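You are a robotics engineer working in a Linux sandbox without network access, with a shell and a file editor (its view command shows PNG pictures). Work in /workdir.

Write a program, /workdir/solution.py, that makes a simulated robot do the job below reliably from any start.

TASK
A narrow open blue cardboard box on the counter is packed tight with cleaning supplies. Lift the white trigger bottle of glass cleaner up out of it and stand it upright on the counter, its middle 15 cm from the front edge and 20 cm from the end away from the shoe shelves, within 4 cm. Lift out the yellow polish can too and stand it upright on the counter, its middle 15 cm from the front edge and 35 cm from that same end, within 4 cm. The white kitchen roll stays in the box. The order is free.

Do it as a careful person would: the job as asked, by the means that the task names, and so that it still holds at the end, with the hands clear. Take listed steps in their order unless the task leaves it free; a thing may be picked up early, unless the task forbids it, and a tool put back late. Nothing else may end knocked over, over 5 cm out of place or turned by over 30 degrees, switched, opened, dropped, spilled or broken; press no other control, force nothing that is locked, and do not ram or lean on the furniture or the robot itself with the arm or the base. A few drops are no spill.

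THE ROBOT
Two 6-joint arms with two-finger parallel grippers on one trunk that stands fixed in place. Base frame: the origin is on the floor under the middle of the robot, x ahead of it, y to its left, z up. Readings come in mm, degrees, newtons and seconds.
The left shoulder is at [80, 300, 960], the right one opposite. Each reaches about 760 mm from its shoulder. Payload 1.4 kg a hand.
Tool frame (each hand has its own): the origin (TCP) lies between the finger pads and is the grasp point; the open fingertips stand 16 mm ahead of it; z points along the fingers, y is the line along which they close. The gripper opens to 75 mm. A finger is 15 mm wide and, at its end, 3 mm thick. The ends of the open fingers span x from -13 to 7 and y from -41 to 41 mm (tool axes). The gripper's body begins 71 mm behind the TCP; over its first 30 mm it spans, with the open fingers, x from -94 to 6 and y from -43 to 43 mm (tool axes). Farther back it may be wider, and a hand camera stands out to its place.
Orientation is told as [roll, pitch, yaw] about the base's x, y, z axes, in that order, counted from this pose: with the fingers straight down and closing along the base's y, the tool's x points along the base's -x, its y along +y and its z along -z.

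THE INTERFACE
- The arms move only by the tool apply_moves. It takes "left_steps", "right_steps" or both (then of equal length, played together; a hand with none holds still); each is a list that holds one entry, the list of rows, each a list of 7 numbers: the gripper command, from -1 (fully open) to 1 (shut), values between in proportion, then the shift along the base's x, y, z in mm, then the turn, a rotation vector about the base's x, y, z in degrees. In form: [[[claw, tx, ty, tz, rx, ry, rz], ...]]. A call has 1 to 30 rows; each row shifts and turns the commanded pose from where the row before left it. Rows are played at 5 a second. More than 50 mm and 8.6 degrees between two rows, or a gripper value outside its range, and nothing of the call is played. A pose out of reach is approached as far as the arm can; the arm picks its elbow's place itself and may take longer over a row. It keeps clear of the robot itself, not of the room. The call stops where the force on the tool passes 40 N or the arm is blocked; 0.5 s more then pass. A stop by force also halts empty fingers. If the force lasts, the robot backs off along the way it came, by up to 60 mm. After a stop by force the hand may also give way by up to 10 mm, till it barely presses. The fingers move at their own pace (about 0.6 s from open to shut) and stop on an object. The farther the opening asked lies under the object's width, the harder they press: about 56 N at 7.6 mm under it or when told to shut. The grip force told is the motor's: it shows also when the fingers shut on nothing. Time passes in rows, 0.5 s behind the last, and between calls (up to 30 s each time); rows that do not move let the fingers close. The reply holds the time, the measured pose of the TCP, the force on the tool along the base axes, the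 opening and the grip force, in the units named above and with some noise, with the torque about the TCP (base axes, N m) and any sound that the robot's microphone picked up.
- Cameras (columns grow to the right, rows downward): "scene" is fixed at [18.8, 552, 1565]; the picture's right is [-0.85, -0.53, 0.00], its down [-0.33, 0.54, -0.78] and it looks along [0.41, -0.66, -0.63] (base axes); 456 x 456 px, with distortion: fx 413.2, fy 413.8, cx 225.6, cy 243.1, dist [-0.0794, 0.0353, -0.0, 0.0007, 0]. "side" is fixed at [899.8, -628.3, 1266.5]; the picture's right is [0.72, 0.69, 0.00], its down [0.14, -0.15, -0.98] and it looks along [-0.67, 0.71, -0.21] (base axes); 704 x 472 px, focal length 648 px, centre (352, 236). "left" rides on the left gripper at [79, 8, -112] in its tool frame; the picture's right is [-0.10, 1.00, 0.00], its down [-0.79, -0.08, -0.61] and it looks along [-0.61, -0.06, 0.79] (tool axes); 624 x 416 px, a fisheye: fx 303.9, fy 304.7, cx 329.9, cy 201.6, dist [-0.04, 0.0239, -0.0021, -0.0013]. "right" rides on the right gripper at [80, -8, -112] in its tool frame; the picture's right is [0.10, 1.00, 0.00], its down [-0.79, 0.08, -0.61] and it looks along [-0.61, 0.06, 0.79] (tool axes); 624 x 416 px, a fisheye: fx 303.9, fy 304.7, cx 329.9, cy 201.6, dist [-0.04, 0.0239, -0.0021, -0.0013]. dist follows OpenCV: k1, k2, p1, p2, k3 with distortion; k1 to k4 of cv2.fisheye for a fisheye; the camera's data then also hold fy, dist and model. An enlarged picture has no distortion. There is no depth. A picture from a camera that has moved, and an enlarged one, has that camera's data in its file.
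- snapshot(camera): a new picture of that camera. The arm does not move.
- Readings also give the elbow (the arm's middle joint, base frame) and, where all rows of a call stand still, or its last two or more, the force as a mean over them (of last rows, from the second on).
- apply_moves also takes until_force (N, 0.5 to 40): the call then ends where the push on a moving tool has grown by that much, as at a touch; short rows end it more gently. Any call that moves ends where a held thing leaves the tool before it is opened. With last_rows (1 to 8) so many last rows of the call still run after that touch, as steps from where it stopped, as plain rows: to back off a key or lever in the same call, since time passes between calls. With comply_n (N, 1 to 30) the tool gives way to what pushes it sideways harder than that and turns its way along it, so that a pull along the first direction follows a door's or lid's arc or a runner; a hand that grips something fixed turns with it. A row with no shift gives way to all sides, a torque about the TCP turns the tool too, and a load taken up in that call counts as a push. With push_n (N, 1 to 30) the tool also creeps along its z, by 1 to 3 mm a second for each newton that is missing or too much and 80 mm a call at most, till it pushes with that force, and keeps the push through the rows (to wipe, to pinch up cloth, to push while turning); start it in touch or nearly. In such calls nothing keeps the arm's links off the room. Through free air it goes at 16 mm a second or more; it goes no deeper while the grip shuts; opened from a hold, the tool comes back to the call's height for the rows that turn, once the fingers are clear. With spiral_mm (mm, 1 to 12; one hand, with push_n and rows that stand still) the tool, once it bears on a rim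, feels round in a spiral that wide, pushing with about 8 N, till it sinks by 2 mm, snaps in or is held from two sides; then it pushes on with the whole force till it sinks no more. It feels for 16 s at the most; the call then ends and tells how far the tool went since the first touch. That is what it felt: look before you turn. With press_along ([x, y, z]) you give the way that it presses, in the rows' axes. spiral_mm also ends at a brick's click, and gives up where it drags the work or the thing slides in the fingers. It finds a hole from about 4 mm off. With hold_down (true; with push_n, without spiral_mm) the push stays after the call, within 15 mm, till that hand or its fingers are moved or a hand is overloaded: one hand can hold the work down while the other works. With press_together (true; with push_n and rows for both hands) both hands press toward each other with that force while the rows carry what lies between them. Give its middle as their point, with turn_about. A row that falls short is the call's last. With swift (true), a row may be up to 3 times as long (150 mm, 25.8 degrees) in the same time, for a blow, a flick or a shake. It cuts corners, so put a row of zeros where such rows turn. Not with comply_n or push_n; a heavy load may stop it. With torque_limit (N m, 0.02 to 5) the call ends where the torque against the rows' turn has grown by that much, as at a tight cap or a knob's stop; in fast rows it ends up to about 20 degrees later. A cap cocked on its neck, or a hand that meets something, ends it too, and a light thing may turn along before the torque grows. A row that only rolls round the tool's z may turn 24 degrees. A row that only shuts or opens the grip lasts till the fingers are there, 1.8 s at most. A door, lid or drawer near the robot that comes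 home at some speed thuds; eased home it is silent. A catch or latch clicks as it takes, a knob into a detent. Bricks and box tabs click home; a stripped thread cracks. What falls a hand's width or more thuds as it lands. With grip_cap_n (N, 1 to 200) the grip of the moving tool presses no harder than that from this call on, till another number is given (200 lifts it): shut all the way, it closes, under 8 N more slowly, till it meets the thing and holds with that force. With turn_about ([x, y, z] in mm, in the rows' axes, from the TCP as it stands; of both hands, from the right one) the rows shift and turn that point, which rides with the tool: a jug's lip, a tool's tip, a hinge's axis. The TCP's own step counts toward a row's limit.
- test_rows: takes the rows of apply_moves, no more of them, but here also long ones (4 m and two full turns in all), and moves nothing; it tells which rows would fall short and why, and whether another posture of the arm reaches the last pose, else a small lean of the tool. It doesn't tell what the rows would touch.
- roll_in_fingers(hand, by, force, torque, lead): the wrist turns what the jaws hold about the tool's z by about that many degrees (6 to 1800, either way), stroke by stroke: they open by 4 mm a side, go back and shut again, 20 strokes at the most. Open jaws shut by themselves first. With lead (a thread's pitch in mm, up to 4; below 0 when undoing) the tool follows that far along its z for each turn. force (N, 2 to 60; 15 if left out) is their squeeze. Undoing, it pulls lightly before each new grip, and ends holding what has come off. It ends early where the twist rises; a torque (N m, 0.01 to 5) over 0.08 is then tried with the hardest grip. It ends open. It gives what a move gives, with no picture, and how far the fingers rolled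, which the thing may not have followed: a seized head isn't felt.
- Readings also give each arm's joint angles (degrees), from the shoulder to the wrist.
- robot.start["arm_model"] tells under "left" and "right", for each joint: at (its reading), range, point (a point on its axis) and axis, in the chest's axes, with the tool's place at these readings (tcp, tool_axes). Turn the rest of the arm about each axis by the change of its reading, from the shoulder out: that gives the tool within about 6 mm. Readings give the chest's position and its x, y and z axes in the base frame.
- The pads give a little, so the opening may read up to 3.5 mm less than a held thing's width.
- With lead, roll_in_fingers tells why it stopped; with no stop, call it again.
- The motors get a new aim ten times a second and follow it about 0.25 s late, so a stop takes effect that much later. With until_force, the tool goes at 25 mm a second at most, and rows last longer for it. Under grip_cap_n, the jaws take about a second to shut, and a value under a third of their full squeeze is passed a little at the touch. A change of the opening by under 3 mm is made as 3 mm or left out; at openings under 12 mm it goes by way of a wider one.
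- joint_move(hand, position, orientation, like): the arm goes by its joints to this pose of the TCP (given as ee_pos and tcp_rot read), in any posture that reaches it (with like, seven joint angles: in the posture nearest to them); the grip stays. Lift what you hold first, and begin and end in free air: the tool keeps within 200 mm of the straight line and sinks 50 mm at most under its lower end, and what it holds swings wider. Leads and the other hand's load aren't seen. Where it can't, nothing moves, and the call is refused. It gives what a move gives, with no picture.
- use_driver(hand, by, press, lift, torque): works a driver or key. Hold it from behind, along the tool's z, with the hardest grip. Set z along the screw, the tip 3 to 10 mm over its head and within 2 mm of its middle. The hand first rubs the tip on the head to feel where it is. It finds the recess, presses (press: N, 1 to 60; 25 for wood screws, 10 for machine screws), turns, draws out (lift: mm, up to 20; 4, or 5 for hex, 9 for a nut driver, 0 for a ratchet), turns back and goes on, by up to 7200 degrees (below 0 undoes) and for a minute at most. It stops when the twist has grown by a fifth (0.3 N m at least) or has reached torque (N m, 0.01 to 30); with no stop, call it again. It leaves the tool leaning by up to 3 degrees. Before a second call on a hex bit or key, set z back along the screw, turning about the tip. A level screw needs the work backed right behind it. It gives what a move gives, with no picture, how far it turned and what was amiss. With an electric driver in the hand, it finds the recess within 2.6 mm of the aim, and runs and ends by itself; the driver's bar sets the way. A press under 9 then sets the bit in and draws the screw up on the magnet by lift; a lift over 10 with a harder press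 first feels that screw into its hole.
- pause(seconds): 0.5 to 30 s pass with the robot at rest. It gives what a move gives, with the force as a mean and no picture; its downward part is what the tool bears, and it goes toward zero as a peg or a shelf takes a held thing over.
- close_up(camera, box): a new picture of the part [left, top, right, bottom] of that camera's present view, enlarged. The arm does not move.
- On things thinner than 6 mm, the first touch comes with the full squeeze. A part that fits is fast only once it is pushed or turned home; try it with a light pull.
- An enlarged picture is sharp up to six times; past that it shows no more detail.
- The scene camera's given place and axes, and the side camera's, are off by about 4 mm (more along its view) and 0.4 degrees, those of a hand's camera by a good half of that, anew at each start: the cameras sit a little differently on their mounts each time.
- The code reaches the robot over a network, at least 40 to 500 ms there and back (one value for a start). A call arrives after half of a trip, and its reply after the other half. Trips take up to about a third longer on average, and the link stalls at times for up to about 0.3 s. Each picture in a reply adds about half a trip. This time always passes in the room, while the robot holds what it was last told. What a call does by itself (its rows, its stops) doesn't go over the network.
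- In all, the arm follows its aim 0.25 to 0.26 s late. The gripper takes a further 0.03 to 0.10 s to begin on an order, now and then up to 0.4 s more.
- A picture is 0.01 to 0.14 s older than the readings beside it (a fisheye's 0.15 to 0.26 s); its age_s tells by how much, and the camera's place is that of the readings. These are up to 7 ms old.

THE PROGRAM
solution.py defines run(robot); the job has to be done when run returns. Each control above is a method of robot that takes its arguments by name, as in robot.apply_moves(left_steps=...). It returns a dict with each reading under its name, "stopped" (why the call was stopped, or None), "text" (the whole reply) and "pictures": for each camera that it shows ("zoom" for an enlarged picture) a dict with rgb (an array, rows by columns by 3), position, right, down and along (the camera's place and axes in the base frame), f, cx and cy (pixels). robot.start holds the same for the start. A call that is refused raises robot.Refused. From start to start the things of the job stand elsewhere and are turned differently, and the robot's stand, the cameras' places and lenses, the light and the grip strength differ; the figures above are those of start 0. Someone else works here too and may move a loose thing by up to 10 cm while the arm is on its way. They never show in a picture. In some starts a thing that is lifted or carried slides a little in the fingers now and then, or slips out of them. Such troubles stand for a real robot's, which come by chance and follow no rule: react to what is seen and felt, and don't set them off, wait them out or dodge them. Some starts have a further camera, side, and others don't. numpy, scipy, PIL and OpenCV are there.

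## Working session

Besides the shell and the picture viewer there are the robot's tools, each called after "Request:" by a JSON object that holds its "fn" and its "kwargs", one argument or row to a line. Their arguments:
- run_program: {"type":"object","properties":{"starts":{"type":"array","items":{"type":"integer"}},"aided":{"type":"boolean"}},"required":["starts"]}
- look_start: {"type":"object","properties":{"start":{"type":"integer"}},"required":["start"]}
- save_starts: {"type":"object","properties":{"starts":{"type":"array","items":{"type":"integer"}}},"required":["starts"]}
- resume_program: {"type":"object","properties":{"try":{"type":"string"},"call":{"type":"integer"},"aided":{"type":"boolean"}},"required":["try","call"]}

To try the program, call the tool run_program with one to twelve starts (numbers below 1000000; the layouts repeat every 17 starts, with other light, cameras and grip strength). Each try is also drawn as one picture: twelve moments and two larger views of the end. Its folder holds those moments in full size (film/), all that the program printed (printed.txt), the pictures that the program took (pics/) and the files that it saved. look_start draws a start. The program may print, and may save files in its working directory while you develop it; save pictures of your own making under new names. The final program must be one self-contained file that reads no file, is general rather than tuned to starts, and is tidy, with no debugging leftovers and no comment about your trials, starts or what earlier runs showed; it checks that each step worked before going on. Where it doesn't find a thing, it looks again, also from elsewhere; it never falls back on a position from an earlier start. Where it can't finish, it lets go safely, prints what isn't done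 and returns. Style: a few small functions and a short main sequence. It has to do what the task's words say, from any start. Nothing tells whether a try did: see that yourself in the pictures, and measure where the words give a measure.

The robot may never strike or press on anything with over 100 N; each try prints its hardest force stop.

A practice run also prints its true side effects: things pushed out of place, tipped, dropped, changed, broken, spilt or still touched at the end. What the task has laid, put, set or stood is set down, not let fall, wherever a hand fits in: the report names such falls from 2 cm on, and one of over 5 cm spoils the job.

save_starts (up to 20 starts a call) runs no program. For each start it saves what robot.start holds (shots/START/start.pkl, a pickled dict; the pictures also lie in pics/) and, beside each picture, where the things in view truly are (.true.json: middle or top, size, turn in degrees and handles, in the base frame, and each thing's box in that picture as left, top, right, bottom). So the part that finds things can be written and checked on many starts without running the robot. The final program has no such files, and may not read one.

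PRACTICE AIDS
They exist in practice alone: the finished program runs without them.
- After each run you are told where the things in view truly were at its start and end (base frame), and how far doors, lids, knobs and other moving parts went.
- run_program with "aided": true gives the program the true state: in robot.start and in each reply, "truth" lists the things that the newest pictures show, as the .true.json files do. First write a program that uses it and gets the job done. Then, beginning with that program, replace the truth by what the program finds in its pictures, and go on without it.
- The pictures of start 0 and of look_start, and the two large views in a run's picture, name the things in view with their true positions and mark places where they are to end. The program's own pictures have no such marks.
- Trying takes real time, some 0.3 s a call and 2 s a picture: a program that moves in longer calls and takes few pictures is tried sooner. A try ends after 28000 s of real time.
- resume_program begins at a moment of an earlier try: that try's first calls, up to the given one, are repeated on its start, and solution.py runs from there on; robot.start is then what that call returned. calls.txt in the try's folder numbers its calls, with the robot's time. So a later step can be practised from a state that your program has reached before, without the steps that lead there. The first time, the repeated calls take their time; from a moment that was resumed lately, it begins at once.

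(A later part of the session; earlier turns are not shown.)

View /workdir/my/all_scene.png

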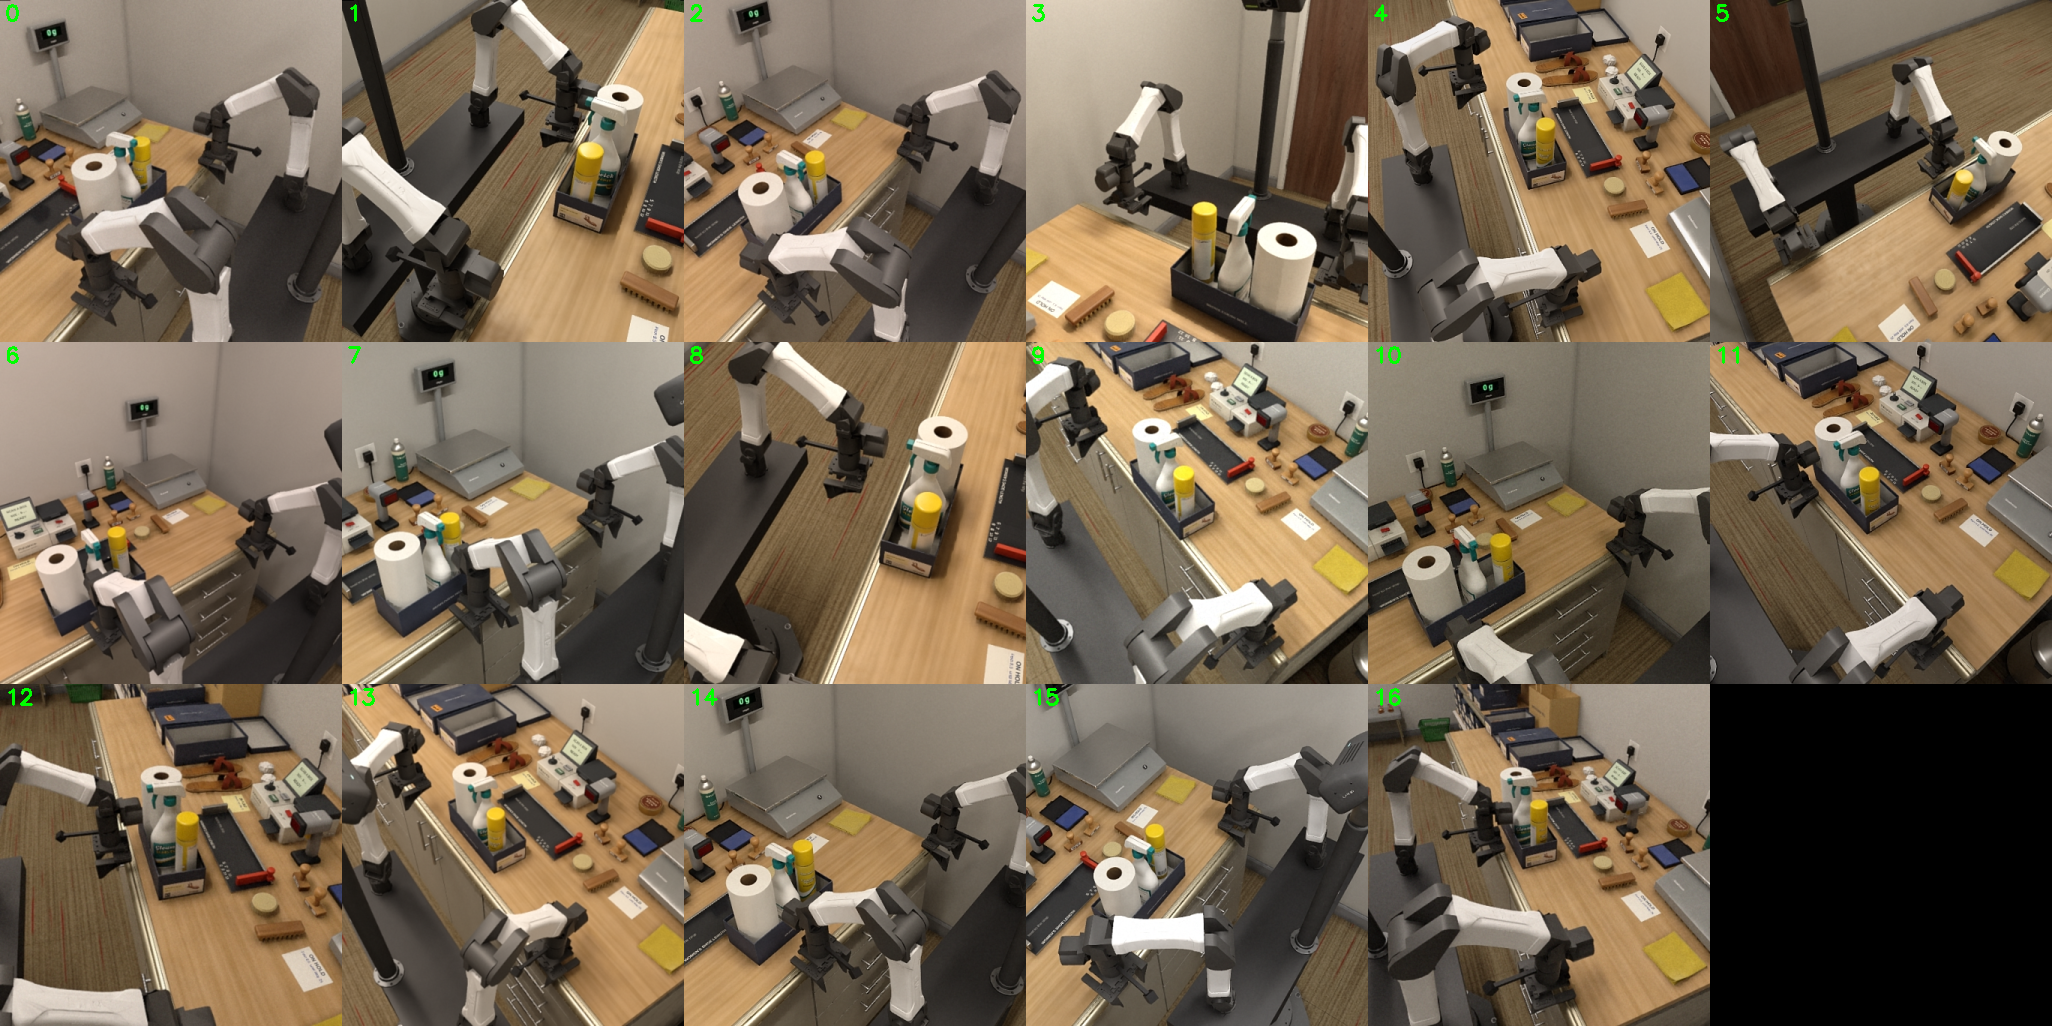

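View /workdir/my/all_side.png

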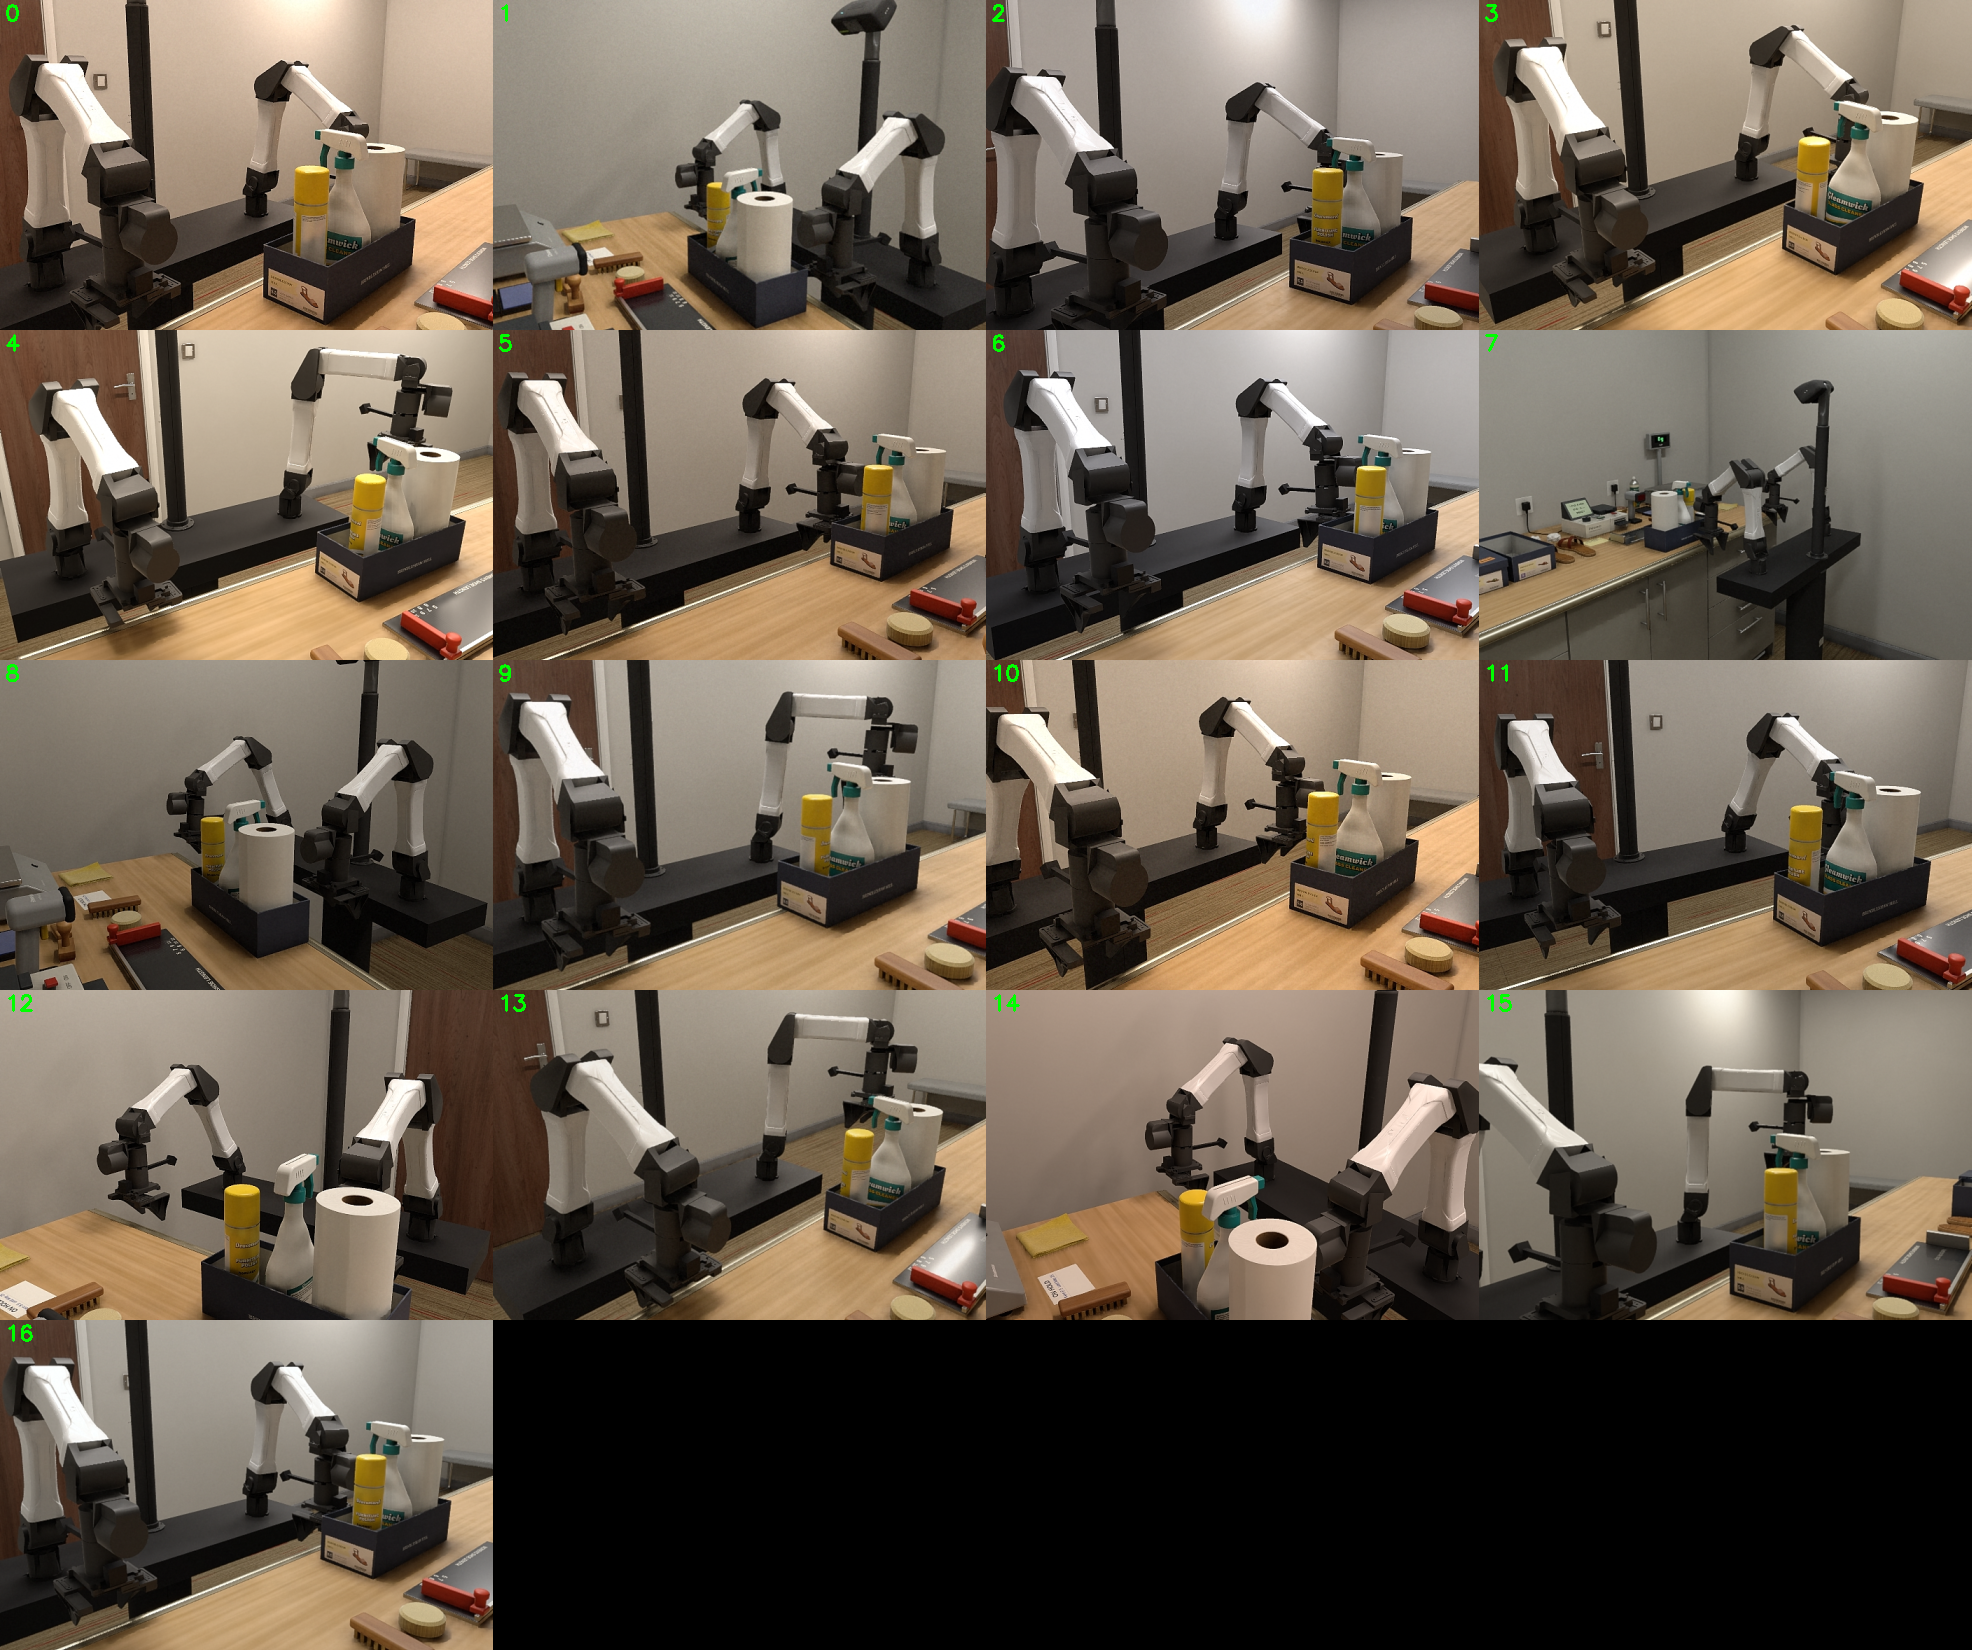

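View /workdir/my/all_right.png

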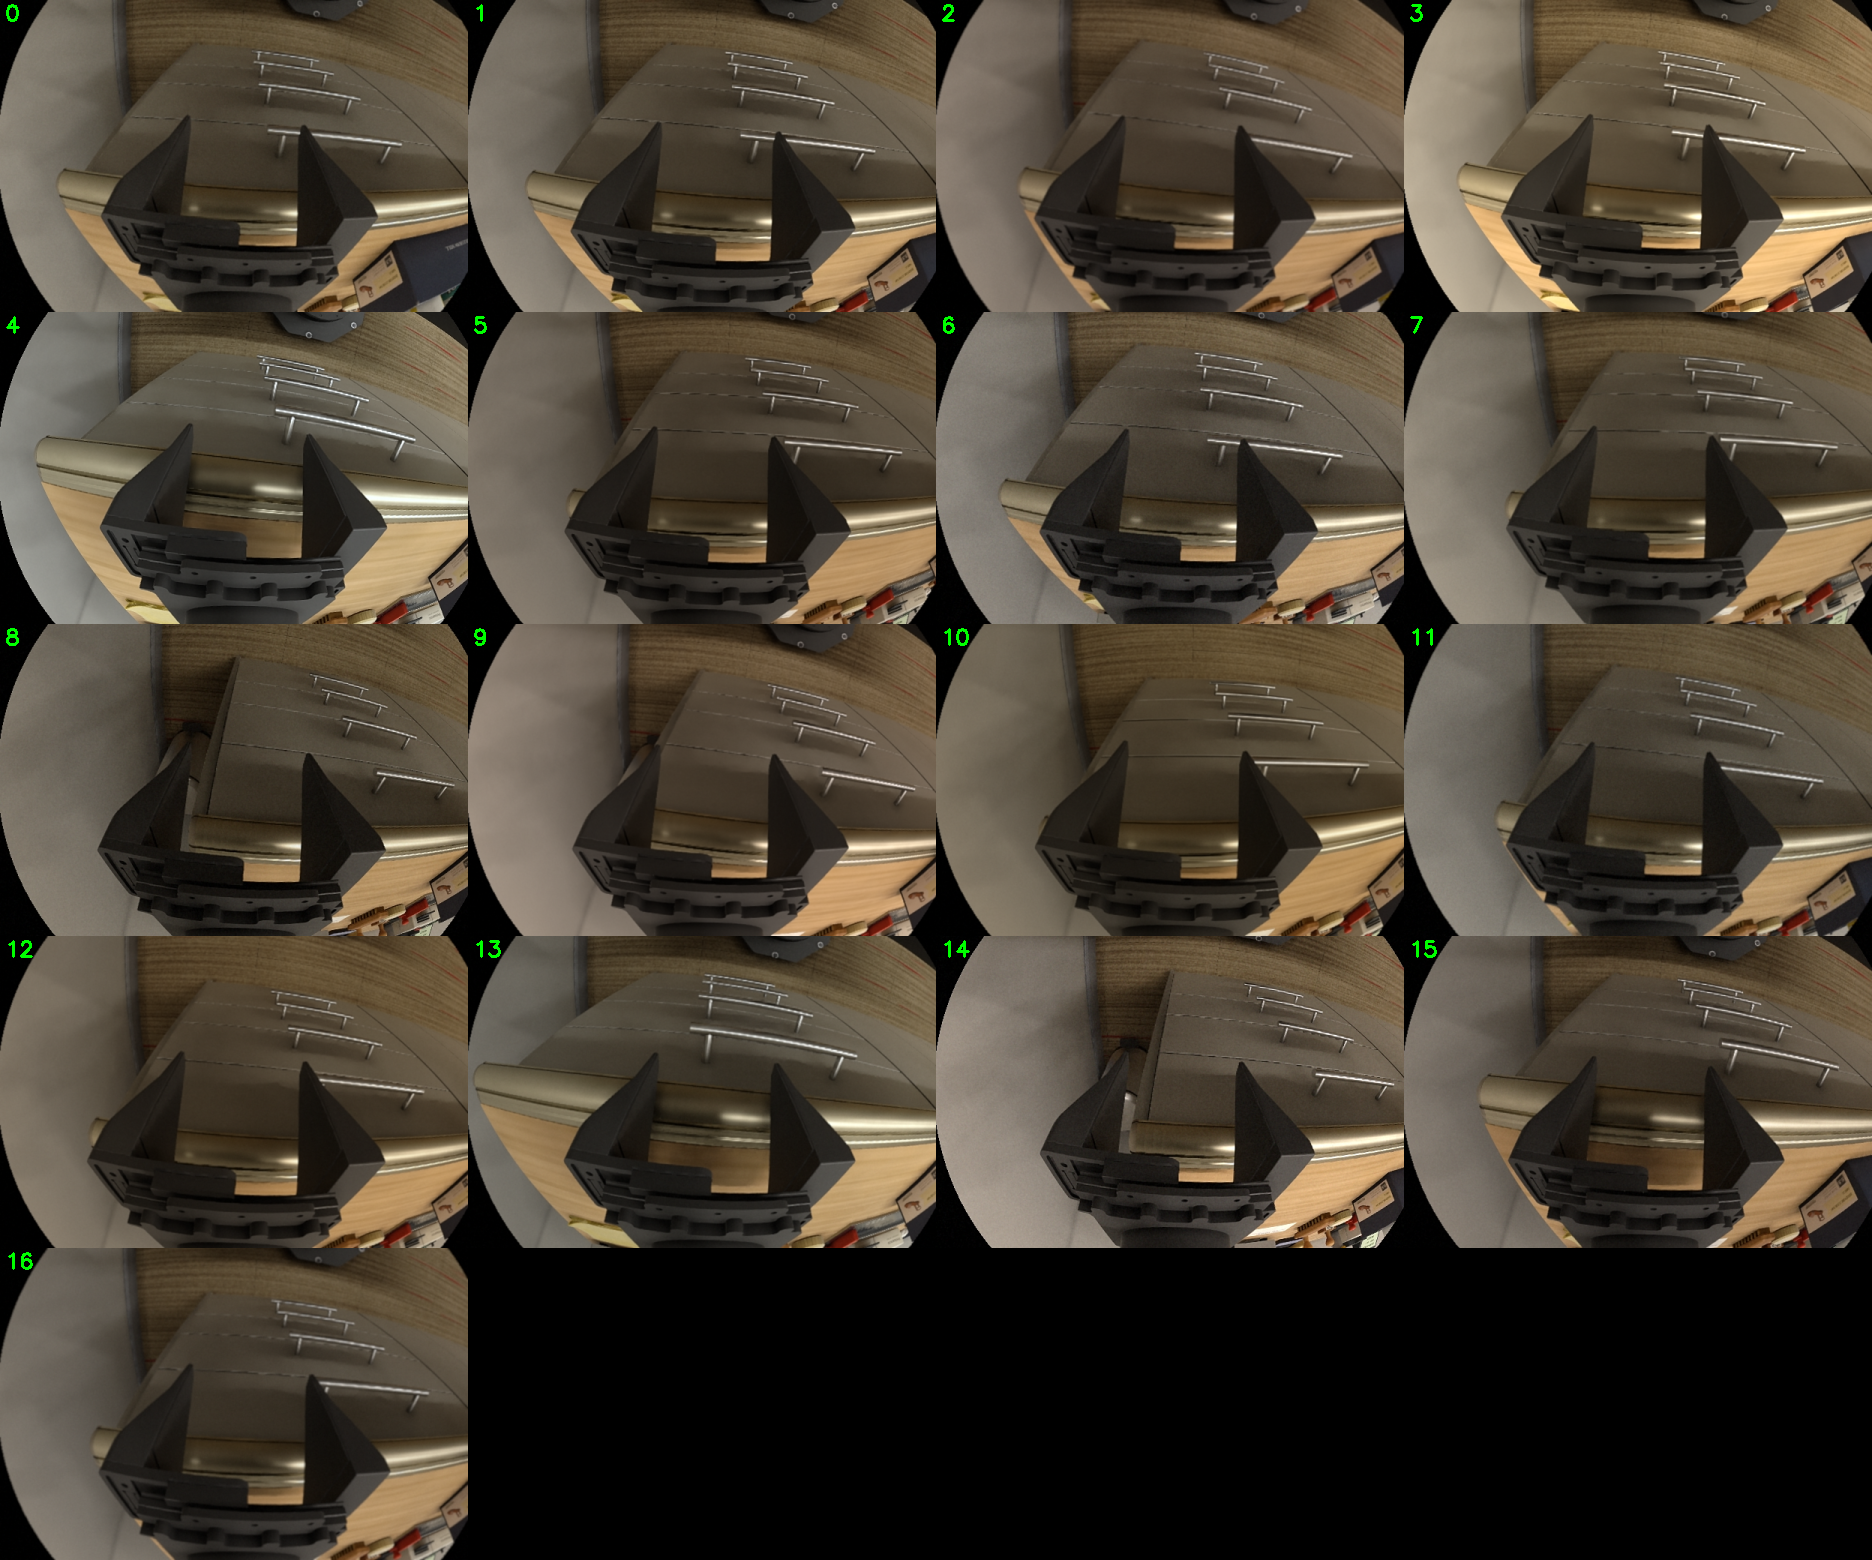

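Request:
{"fn": "look_start", "kwargs": {
  "start": 12
}}

```text
t: 0.0
left_ee_pos: [397.2, 301.5, 885.6]
left_tcp_rot: [0.4, -0.1, -0.3]
left_ft_force: [0.2, -1.1, 0.5]
left_torque: [0.0, 0.01, 0.01]
left_grip_width: 75.1
left_grasp_force: 0.0
left_joint angles: [0.0, 26.7, 0.0, 93.3, 60.0, 90.4, -0.4]
left_elbow: [198.1, 300.0, 1195.8]
right_ee_pos: [398.0, -302.0, 884.5]
right_tcp_rot: [-0.3, -0.2, 0.2]
right_ft_force: [0.5, 0.0, 0.1]
right_torque: [-0.01, 0.0, 0.01]
right_grip_width: 75.1
right_grasp_force: 0.0
right_joint angles: [-0.2, 26.8, 0.0, 93.3, 59.7, 90.3, -0.3]
right_elbow: [199.2, -300.0, 1196.1]
chest position: [-0.2, -0.0, 960.1]
chest axes: [[1.0, 0.0, 0.0], [0.0, 1.0, 0.0], [0.0, 0.0, 1.0]]
pictures: runs/002_start12/pics/000_scene.png, runs/002_start12/pics/000_right.png, runs/002_start12/pics/000_left.png, runs/002_start12/pics/000_side.png
```

Request:
{"fn": "save_starts", "kwargs": {
  "starts": [17,18,19,20,21,22,23,24,25,26,27,28,29,30,31,32,33,1000,1001,1002]
}}

```text
shots/17: start.pkl, pics/000_scene.true.json, pics/000_right.true.json, pics/000_left.true.json, pics/000_side.true.json
shots/18: start.pkl, pics/000_scene.true.json, pics/000_right.true.json, pics/000_left.true.json, pics/000_side.true.json
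shots/19: start.pkl, pics/000_scene.true.json, pics/000_right.true.json, pics/000_left.true.json, pics/000_side.true.json
shots/20: start.pkl, pics/000_scene.true.json, pics/000_right.true.json, pics/000_left.true.json, pics/000_side.true.json
shots/21: start.pkl, pics/000_scene.true.json, pics/000_right.true.json, pics/000_left.true.json, pics/000_side.true.json
shots/22: start.pkl, pics/000_scene.true.json, pics/000_right.true.json, pics/000_left.true.json, pics/000_side.true.json
shots/23: start.pkl, pics/000_scene.true.json, pics/000_right.true.json, pics/000_left.true.json, pics/000_side.true.json
shots/24: start.pkl, pics/000_scene.true.json, pics/000_right.true.json, pics/000_left.true.json, pics/000_side.true.json
shots/25: start.pkl, pics/000_scene.true.json, pics/000_right.true.json, pics/000_left.true.json, pics/000_side.true.json
shots/26: start.pkl, pics/000_scene.true.json, pics/000_right.true.json, pics/000_left.true.json, pics/000_side.true.json
shots/27: start.pkl, pics/000_scene.true.json, pics/000_right.true.json, pics/000_left.true.json, pics/000_side.true.json
shots/28: start.pkl, pics/000_scene.true.json, pics/000_right.true.json, pics/000_left.true.json, pics/000_side.true.json
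shots/29: start.pkl, pics/000_scene.true.json, pics/000_right.true.json, pics/000_left.true.json, pics/000_side.true.json
shots/30: start.pkl, pics/000_scene.true.json, pics/000_right.true.json, pics/000_left.true.json, pics/000_side.true.json
shots/31: start.pkl, pics/000_scene.true.json, pics/000_right.true.json, pics/000_left.true.json, pics/000_side.true.json
shots/32: start.pkl, pics/000_scene.true.json, pics/000_right.true.json, pics/000_left.true.json, pics/000_side.true.json
shots/33: start.pkl, pics/000_scene.true.json, pics/000_right.true.json, pics/000_left.true.json, pics/000_side.true.json
shots/1000: start.pkl, pics/000_scene.true.json, pics/000_right.true.json, pics/000_left.true.json, pics/000_side.true.json
shots/1001: start.pkl, pics/000_scene.true.json, pics/000_right.true.json, pics/000_left.true.json, pics/000_side.true.json
shots/1002: start.pkl, pics/000_scene.true.json, pics/000_right.true.json, pics/000_left.true.json, pics/000_side.true.json
```

View /workdir/runs/002_start12/pics/000_scene.png

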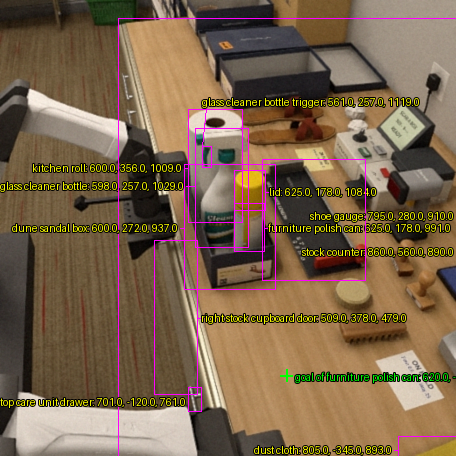

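```bash
cd /workdir; cat > /tmp/a.py <<'E'
import json,glob,pickle
for s in list(range(17,34))+[1000,1001,1002]:
    T={}
    for f in glob.glob(f'shots/{s}/pics/*.true.json'):
        for t in json.load(open(f))['things']: T[t['name']]=t
    d=pickle.load(open(f'shots/{s}/start.pkl','rb'))
    print(s,s%17,d['pictures']['scene']['position'],d['pictures']['scene']['f'],T['glass cleaner bottle']['centre'],T['furniture polish can']['centre'],T.get('stock counter',{}).get('top'))
E
python3 /tmp/a.py; ls -R runs
```

```text
17 0 [ 952.5 -234.6 1645.3] 508.3 [497.0, 37.0, 1029.0] [486.0, -37.0, 991.0] [760.0, 510.0, 890.0]
18 1 [ 238.5 -518.6 1708. ] 524.1 [497.0, 142.0, 1029.0] [493.0, 39.0, 991.0] [760.0, 510.0, 890.0]
19 2 [-230.   522.6 1989.6] 586.5 [497.0, 171.0, 1029.0] [483.0, 93.0, 991.0] [760.0, 560.0, 890.0]
20 3 [ 115.8  658.4 1597. ] 393.8 [497.0, 159.0, 1029.0] [472.0, 59.0, 991.0] [760.0, 510.0, 890.0]
21 4 [  85.  -465.7 1723.3] 457.2 [448.0, 251.0, 1029.0] [461.0, 171.0, 991.0] [710.0, 560.0, 890.0]
22 5 [ 217.7  699.6 1690. ] 470.4 [498.0, 320.0, 1029.0] [517.0, 223.0, 991.0] None
23 6 [  -4.1  484.9 1716.3] 417.5 [498.0, 264.0, 1029.0] [526.0, 171.0, 991.0] [760.0, 510.0, 890.0]
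24 7 [ -60.6  415.6 1711.9] 399.5 [498.0, 257.0, 1029.0] [519.0, 180.0, 991.0] [760.0, 560.0, 890.0]
25 8 [ -23.7  520.8 1596.2] 453.2 [562.0, 235.0, 1029.0] [583.0, 136.0, 991.0] [860.0, 660.0, 890.0]
26 9 [ -25.5 -436.6 1688.8] 463.7 [438.0, 185.0, 1029.0] [428.0, 98.0, 991.0] [760.0, 610.0, 890.0]
27 10 [ 357.6  595.  1682.4] 500.6 [597.0, 182.0, 1029.0] [571.0, 98.0, 991.0] [860.0, 560.0, 890.0]
28 11 [ 165.3 -453.4 1688. ] 432.1 [597.0, 182.0, 1029.0] [579.0, 81.0, 991.0] [860.0, 560.0, 890.0]
29 12 [ -17.1  481.6 1627.4] 410.5 [598.0, 257.0, 1029.0] [625.0, 178.0, 991.0] None
30 13 [ 219.7 -451.4 1814.5] 412.9 [447.0, 252.0, 1029.0] [428.0, 160.0, 991.0] [710.0, 510.0, 890.0]
31 14 [ 354.5 -488.6 1762.8] 586.5 [542.0, 235.0, 1029.0] [548.0, 144.0, 991.0] [760.0, 660.0, 890.0]
32 15 [ 277.8 -548.7 1632.6] 586.5 [448.0, 156.0, 1029.0] [463.0, 64.0, 991.0] [710.0, 610.0, 890.0]
33 16 [ -25.3  560.9 1630.5] 448.5 [498.0, 255.0, 1029.0] [513.0, 164.0, 991.0] None
1000 14 [ -24.4  432.5 1707.3] 431.8 [542.0, 235.0, 1029.0] [548.0, 144.0, 991.0] [760.0, 660.0, 890.0]
1001 15 [ 222.9 -526.5 1645.8] 447.1 [448.0, 156.0, 1029.0] [463.0, 64.0, 991.0] [710.0, 610.0, 890.0]
1002 16 [ 933.2 -131.2 1742.3] 389.0 [498.0, 255.0, 1029.0] [513.0, 164.0, 991.0] None
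runs:
002_start12

runs/002_start12:
pics

runs/002_start12/pics:
000_left.json
000_left.png
000_right.json
000_right.png
000_scene.json
000_scene.png
000_side.json
000_side.png
```

```bash
cd /workdir; mkdir -p dev; cat > dev/base.py <<'E'
import numpy as np, cv2, pickle, json
from scipy.spatial.transform import Rotation as Rot
DOWN = np.diag([-1.0, 1.0, -1.0])
def rpy_to_R(rpy): return Rot.from_euler('xyz', rpy, degrees=True).as_matrix() @ DOWN
def tool_R(yaw, dip): return rpy_to_R([0, dip-90, yaw])
def project(c, P):
    d = np.atleast_2d(P) - c['position']
    x, y, z = d @ c['right'], d @ c['down'], d @ c['along']
    k = c.get('dist'); fy = c.get('fy', c['f'])
    if c.get('model') == 'fisheye':
        r = np.hypot(x, y); t = np.arctan2(r, z)
        s = t*(1+k[0]*t**2+k[1]*t**4+k[2]*t**6+k[3]*t**8)/np.maximum(r,1e-9)
    else:
        s = 1/z
        if k is not None:
            r2 = (x*x+y*y)/z**2; s = s*(1+k[0]*r2+k[1]*r2**2)
    return np.stack([c['cx']+c['f']*x*s, c['cy']+fy*y*s], -1)
E
cat dev/base.py > solution.py; cat >> solution.py <<'E'
LOG=[]
def run(robot):
    st = robot.start
    T = {t['name']: t for t in st['truth']} if isinstance(st['truth'], list) else st['truth']
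    print(T.keys())
    b = np.array(T['glass cleaner bottle']['centre']); c = np.array(T['furniture polish can']['centre'])
    def keep(tag, r):
        LOG.append((tag, r)); return r
    for cam in ('scene','side'):
        for P,half in ((b+[0,0,70],110),(b+[0,-20,0],200)):
            p = st['pictures'][cam]; uv = project(p, P)[0]; h = half*p['f']/np.linalg.norm(P-p['position'])
            keep('zoom', robot.close_up(camera=cam, box=[int(uv[0]-h), int(uv[1]-h), int(uv[0]+h), int(uv[1]+h)]))
    cmd = {h: [np.array(st[h+'_ee_pos']), rpy_to_R(st[h+'_tcp_rot'])] for h in ('left','right')}
    def go(h, p, R, grip=-1, step=25, **kw):
        p0,R0 = cmd[h]; rv = Rot.from_matrix(R@R0.T).as_rotvec(degrees=True); d = np.array(p)-p0
        n = int(max(1,np.ceil(np.linalg.norm(d)/step), np.ceil(np.linalg.norm(rv)/6)))
        r = robot.apply_moves(**{h+'_steps': [[[grip,*(d/n),*(rv/n)] for _ in range(n)]]}, **kw)
        cmd[h] = [np.array(p,float), R]
        Rm = rpy_to_R(r[h+'_tcp_rot'])
        print(h, 'cmd', np.round(p), 'err', np.round(np.array(r[h+'_ee_pos'])-p,1), np.round(Rot.from_matrix(Rm@R.T).as_rotvec(degrees=True),1), 'F', r[h+'_ft_force'], r[h+'_joint angles'], r['stopped'], list(r.get('pictures',{})), r['t'])
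        return keep('move', r)
    r = go('left', cmd['left'][0]+[-40,0,60], cmd['left'][1]); print(r['text'])
    go('left', [280,240,1100], tool_R(0,50))
    go('left', [b[0]-180,b[1],1100], tool_R(0,10))
    for i in range(3): go('left', [b[0]-180,b[1],1100], tool_R(0,10))
    r = keep('snap', robot.snapshot(camera='left')); print(r['text'])
    for dx in (130, 90):
        go('left', [b[0]-dx,b[1],1100], tool_R(0,10))
        keep('snap', robot.snapshot(camera='left'))
    p = st['pictures']['side']; P=np.array([b[0]-150,b[1],1100]); uv = project(p, P)[0]; h = 200*p['f']/np.linalg.norm(P-p['position'])
    keep('zoom', robot.close_up(camera='side', box=[int(uv[0]-h), int(uv[1]-h), int(uv[0]+h), int(uv[1]+h)]))
    go('right', cmd['right'][0]+[-40,0,200], cmd['right'][1])
    for P,R in (([330,-300,1150],tool_R(0,90)),([380,-400,1100],tool_R(0,90)),([400,-400,1150],tool_R(0,75))):
        go('right', P, R)
        keep('snap', robot.snapshot(camera='right'))
    print(robot.test_rows(right_steps=[[[-1,400,0,0,0,0,0]]])['text'])
    pickle.dump(LOG, open('log.pkl','wb'))
E
```

```text
(no output)
```

Request:
{"fn": "run_program", "kwargs": {
  "starts": [3],
  "aided": true
}}

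```text
start 3: the program crashed; ended at 0 s after 2 calls; force stops 0; side effects: none; picture: runs/004_start3/film.png
truly, at the start (base frame, mm): glass cleaner bottle middle [497.0, 159.0, 1029.0], turned 0.0 degrees; stock counter top [760.0, 510.0, 890.0], turned -90.0 degrees; furniture polish can middle [472.0, 59.0, 991.0], turned -128.0 degrees; kitchen roll middle [500.0, 258.0, 1009.0], turned -90.0 degrees; dune sandal box middle [500.0, 174.0, 937.0], turned 0.0 degrees; top care unit drawer middle [601.0, -170.0, 761.0], slid to 0.0 (shut 0.0, open 465.0); glass cleaner bottle trigger middle [461.0, 159.0, 1119.0], turned to -0.0 degrees (shut 0.0, open 20.0); dust cloth middle [705.0, -395.0, 893.0], its own corners [[639.0, -341.0, 891.0], [638.0, -346.0, 893.0], [641.0, -346.0, 894.0], [645.0, -341.0, 896.0]], 27% lying open; lid middle [472.0, 59.0, 1084.0], turned -128.0 degrees; second care unit drawer middle [601.0, -170.0, 610.0], slid to 0.0 (shut 0.0, open 465.0); right stock cupboard door middle [409.0, 328.0, 479.0], turned to 0.0 degrees (shut 0.0, open 108.0); shoe gauge middle [695.0, 230.0, 910.0], turned -90.0 degrees; new hold card middle [725.0, -210.0, 890.0], turned -86.0 degrees; crepe suede brush middle [700.0, -105.0, 905.0], turned -6.0 degrees
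truly, at the end (base frame, mm): glass cleaner bottle middle [497.0, 159.0, 1029.0], turned 0.0 degrees; stock counter top [760.0, 510.0, 890.0], turned -90.0 degrees; furniture polish can middle [472.0, 59.0, 991.0], turned -128.0 degrees; kitchen roll middle [500.0, 258.0, 1009.0], turned -90.0 degrees; dune sandal box middle [500.0, 174.0, 937.0], turned 0.0 degrees; top care unit drawer middle [601.0, -170.0, 761.0], slid to 0.0 (shut 0.0, open 465.0); glass cleaner bottle trigger middle [461.0, 159.0, 1119.0], turned to -0.0 degrees (shut 0.0, open 20.0); dust cloth middle [705.0, -395.0, 893.0], its own corners [[639.0, -341.0, 891.0], [638.0, -346.0, 893.0], [641.0, -346.0, 894.0], [645.0, -341.0, 896.0]], 27% lying open; lid middle [472.0, 59.0, 1084.0], turned -128.0 degrees; second care unit drawer middle [601.0, -170.0, 610.0], slid to 0.0 (shut 0.0, open 465.0); right stock cupboard door middle [409.0, 328.0, 479.0], turned to 0.0 degrees (shut 0.0, open 108.0); shoe gauge middle [695.0, 230.0, 910.0], turned -90.0 degrees; new hold card middle [725.0, -210.0, 890.0], turned -86.0 degrees; crepe suede brush middle [700.0, -105.0, 905.0], turned -6.0 degrees
truly, parts that move: top care unit drawer slides from 0 (shut) to 465 (open) mm: 0 at the start, 0 to 0 on the way, 0 at the end; glass cleaner bottle trigger turns from 0 (shut) to 20 (open) degrees: -0 at the start, -0 to -0 on the way, -0 at the end; second care unit drawer slides from 0 (shut) to 465 (open) mm: 0 at the start, 0 to 0 on the way, 0 at the end; right stock cupboard door turns from 0 (shut) to 108 (open) degrees: 0 at the start, 0 to 0 on the way, 0 at the end
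dict_keys(['glass cleaner bottle', 'stock counter', 'furniture polish can', 'kitchen roll', 'dune sandal box', 'top care unit drawer', 'glass cleaner bottle trigger', 'dust cloth', 'lid', 'second care unit drawer', 'right stock cupboard door', 'shoe gauge', 'new hold card', 'crepe suede brush'])
Traceback (most recent call last):
  File "solution.py", line 29, in run
    keep('zoom', robot.close_up(camera=cam, box=[int(uv[0]-h), int(uv[1]-h), int(uv[0]+h), int(uv[1]+h)]))
                 ~~~~~~~~~~~~~~^^^^^^^^^^^^^^^^^^^^^^^^^^^^^^^^^^^^^^^^^^^^^^^^^^^^^^^^^^^^^^^^^^^^^^^^^^
Refused: 458 is not a number from 0 to 456
```

```bash
cd /workdir; python3 - <<'E'
s=open('solution.py').read()
s=s.replace("box=[int(uv[0]-h), int(uv[1]-h), int(uv[0]+h), int(uv[1]+h)]","box=mkbox(p,uv,h)")
s=s.replace("LOG=[]","""LOG=[]
def mkbox(p,uv,h):
    H,W=p['rgb'].shape[:2]
    return [int(max(0,uv[0]-h)),int(max(0,uv[1]-h)),int(min(W,uv[0]+h)),int(min(H,uv[1]+h))]""")
open('solution.py','w').write(s)
E
grep -n mkbox solution.py
```

```text
19:def mkbox(p,uv,h):
32:            keep('zoom', robot.close_up(camera=cam, box=mkbox(p,uv,h)))
51:    keep('zoom', robot.close_up(camera='side', box=mkbox(p,uv,h)))
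```

Request:
{"fn": "run_program", "kwargs": {
  "starts": [3],
  "aided": true
}}

```text
start 3: the program ran to its end; ended at 17 s after 24 calls; force stops 0; side effects: none; picture: runs/005_start3/film.png
truly, at the start (base frame, mm): glass cleaner bottle middle [497.0, 159.0, 1029.0], turned 0.0 degrees; stock counter top [760.0, 510.0, 890.0], turned -90.0 degrees; furniture polish can middle [472.0, 59.0, 991.0], turned -128.0 degrees; kitchen roll middle [500.0, 258.0, 1009.0], turned -90.0 degrees; dune sandal box middle [500.0, 174.0, 937.0], turned 0.0 degrees; top care unit drawer middle [601.0, -170.0, 761.0], slid to 0.0 (shut 0.0, open 465.0); glass cleaner bottle trigger middle [461.0, 159.0, 1119.0], turned to -0.0 degrees (shut 0.0, open 20.0); dust cloth middle [705.0, -395.0, 893.0], its own corners [[639.0, -341.0, 891.0], [638.0, -346.0, 893.0], [641.0, -346.0, 894.0], [645.0, -341.0, 896.0]], 27% lying open; lid middle [472.0, 59.0, 1084.0], turned -128.0 degrees; second care unit drawer middle [601.0, -170.0, 610.0], slid to 0.0 (shut 0.0, open 465.0); right stock cupboard door middle [409.0, 328.0, 479.0], turned to 0.0 degrees (shut 0.0, open 108.0); shoe gauge middle [695.0, 230.0, 910.0], turned -90.0 degrees; new hold card middle [725.0, -210.0, 890.0], turned -86.0 degrees; crepe suede brush middle [700.0, -105.0, 905.0], turned -6.0 degrees
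truly, at the end (base frame, mm): glass cleaner bottle middle [497.0, 159.0, 1029.0], turned 0.0 degrees; furniture polish can middle [472.0, 59.0, 991.0], turned -128.0 degrees; kitchen roll middle [500.0, 258.0, 1009.0], turned -90.0 degrees; glass cleaner bottle trigger middle [461.0, 159.0, 1119.0], turned to -0.0 degrees (shut 0.0, open 20.0); lid middle [472.0, 59.0, 1084.0], turned -128.0 degrees; dune sandal box middle [500.0, 174.0, 937.0], turned 0.0 degrees; shoe gauge middle [695.0, 230.0, 910.0], turned -90.0 degrees; gauge slider middle [715.0, 72.0, 915.0], slid to -0.0 (shut 0.0, open 100.0); dust cloth middle [705.0, -395.0, 893.0], its own corners [[639.0, -341.0, 891.0], [638.0, -346.0, 893.0], [641.0, -346.0, 894.0], [645.0, -341.0, 896.0]], 27% lying open; foam applicator middle [700.0, -15.0, 903.0]; top care unit drawer middle [601.0, -170.0, 761.0], slid to 0.0 (shut 0.0, open 465.0); crepe suede brush middle [700.0, -105.0, 905.0], turned -6.0 degrees; new hold card middle [725.0, -210.0, 890.0], turned -86.0 degrees
truly, parts that move: top care unit drawer slides from 0 (shut) to 465 (open) mm: 0 at the start, 0 to 0 on the way, 0 at the end; glass cleaner bottle trigger turns from 0 (shut) to 20 (open) degrees: -0 at the start, -0 to -0 on the way, -0 at the end; second care unit drawer slides from 0 (shut) to 465 (open) mm: 0 at the start, 0 to 0 on the way, 0 at the end; right stock cupboard door turns from 0 (shut) to 108 (open) degrees: 0 at the start, 0 to 0 on the way, 0 at the end; gauge slider slides from 0 (shut) to 100 (open) mm: -0 at the start, -0 to -0 on the way, -0 at the end
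2, 90.4, -17.9] None [] 1.8
t: 1.8
left_ee_pos: [251.0, 377.9, 942.1]
left_tcp_rot: [0.2, 0.5, 0.2]
left_ft_force: [0.4, -1.6, -2.5]
left_torque: [0.02, -0.06, 0.03]
left_grip_width: 75.0
left_grasp_force: 0.1
left_joint angles: [-18.1, -4.3, 0.0, 117.5, 67.2, 90.4, -17.9]
left_elbow: [60.0, 300.1, 1223.2]
right_ee_pos: [306.6, -302.6, 884.7]
right_tcp_rot: [-0.4, -0.3, -0.1]
right_ft_force: [0.2, 1.3, -0.7]
right_torque: [0.0, -0.04, 0.05]
right_grip_width: 75.0
right_grasp_force: 0.0
right_joint angles: [-0.3, 7.9, 0.0, 118.3, 53.5, 90.4, -0.2]
right_elbow: [115.9, -300.1, 1220.9]
left joints allow a turn about the tool's z of: [100.0, -150.0]
chest position: [0.1, -0.0, 960.1]
chest axes: [[1.0, 0.0, 0.0], [0.0, 1.0, 0.0], [0.0, 0.0, 1.0]]
left cmd [ 280  240 1100] err [-2.7  2.2 -3.6] [ 0.2  1.2 -0.2] F [-0.2, 1.6, -3.0] [21.6, -28.7, 0.0, 103.7, 68.2, 103.4, 16.8] None [] 4.2
left cmd [ 317.  159. 1100.] err [1.3 0.8 1.5] [-0.2  0.3 -0.2] F [1.9, 0.7, 2.8] [53.7, -39.5, 0.0, 135.9, 10.5, 142.3, 13.7] None [] 6.2
left cmd [ 317.  159. 1100.] err [1.2 0.5 1. ] [-0.1  0.2 -0.2] F [0.2, 0.6, 2.5] [53.8, -39.5, 0.0, 136.1, 10.3, 142.3, 13.6] None [] 7.0
left cmd [ 317.  159. 1100.] err [1.  0.5 1.1] [-0.1  0.2 -0.3] F [0.7, 1.3, 1.7] [53.8, -39.5, 0.0, 136.1, 10.3, 142.3, 13.6] None [] 7.8
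left cmd [ 317.  159. 1100.] err [1.  0.5 1.1] [-0.1  0.2 -0.3] F [0.2, 0.1, 2.5] [53.8, -39.5, 0.0, 136.1, 10.3, 142.3, 13.6] None [] 8.6
taken
left cmd [ 367.  159. 1100.] err [-1.5  2.2 -6.4] [ 0.7  0.8 -0.2] F [-3.0, 2.0, -2.9] [42.8, -31.8, 0.0, 135.1, 1.2, 131.8, 9.1] None [] 9.8
left cmd [ 407.  159. 1100.] err [-2.5  1.8 -5.4] [ 0.5  0.8 -0.1] F [-3.6, 1.2, -0.7] [36.4, -24.3, 0.0, 131.4, -3.8, 125.5, 7.3] None [] 10.9
right cmd [ 267. -302. 1085.] err [  9.3  -0.6 -52.7] [ 0.   0.8 -0.1] F [-0.8, 0.0, -1.6] [-0.4, -1.2, 0.0, 94.0, 87.7, 90.4, -0.2] None [] 13.2
right cmd [ 330 -300 1150] err [ -52.7   -3.1 -117.3] [-0.4  0.2 -0.2] F [-0.2, 0.3, -0.6] [-0.4, -1.2, 0.0, 93.7, 87.6, 90.4, -0.2] None [] 14.0
right cmd [ 380 -400 1100] err [ -55.1   -1.5 -114.3] [-0.8 -0.3 -0.3] F [-4.1, 2.4, -1.7] [-17.9, 11.1, 0.0, 91.0, 77.4, 90.7, -17.6] None [] 15.8
right cmd [ 400 -400 1150] err [ -54.5   -0.4 -119.8] [-0.3  0.7 -0.4] F [-1.2, 2.2, -2.8] [-19.1, 4.2, 0.0, 87.9, 74.2, 85.7, -18.3] None [] 17.1
right hand would fall short: row 1 (row 1: joint 4 at its end (1 is at the shoulder); short by 262.0 mm and 0.0 degrees; no clear posture reaches the last pose from here)
```

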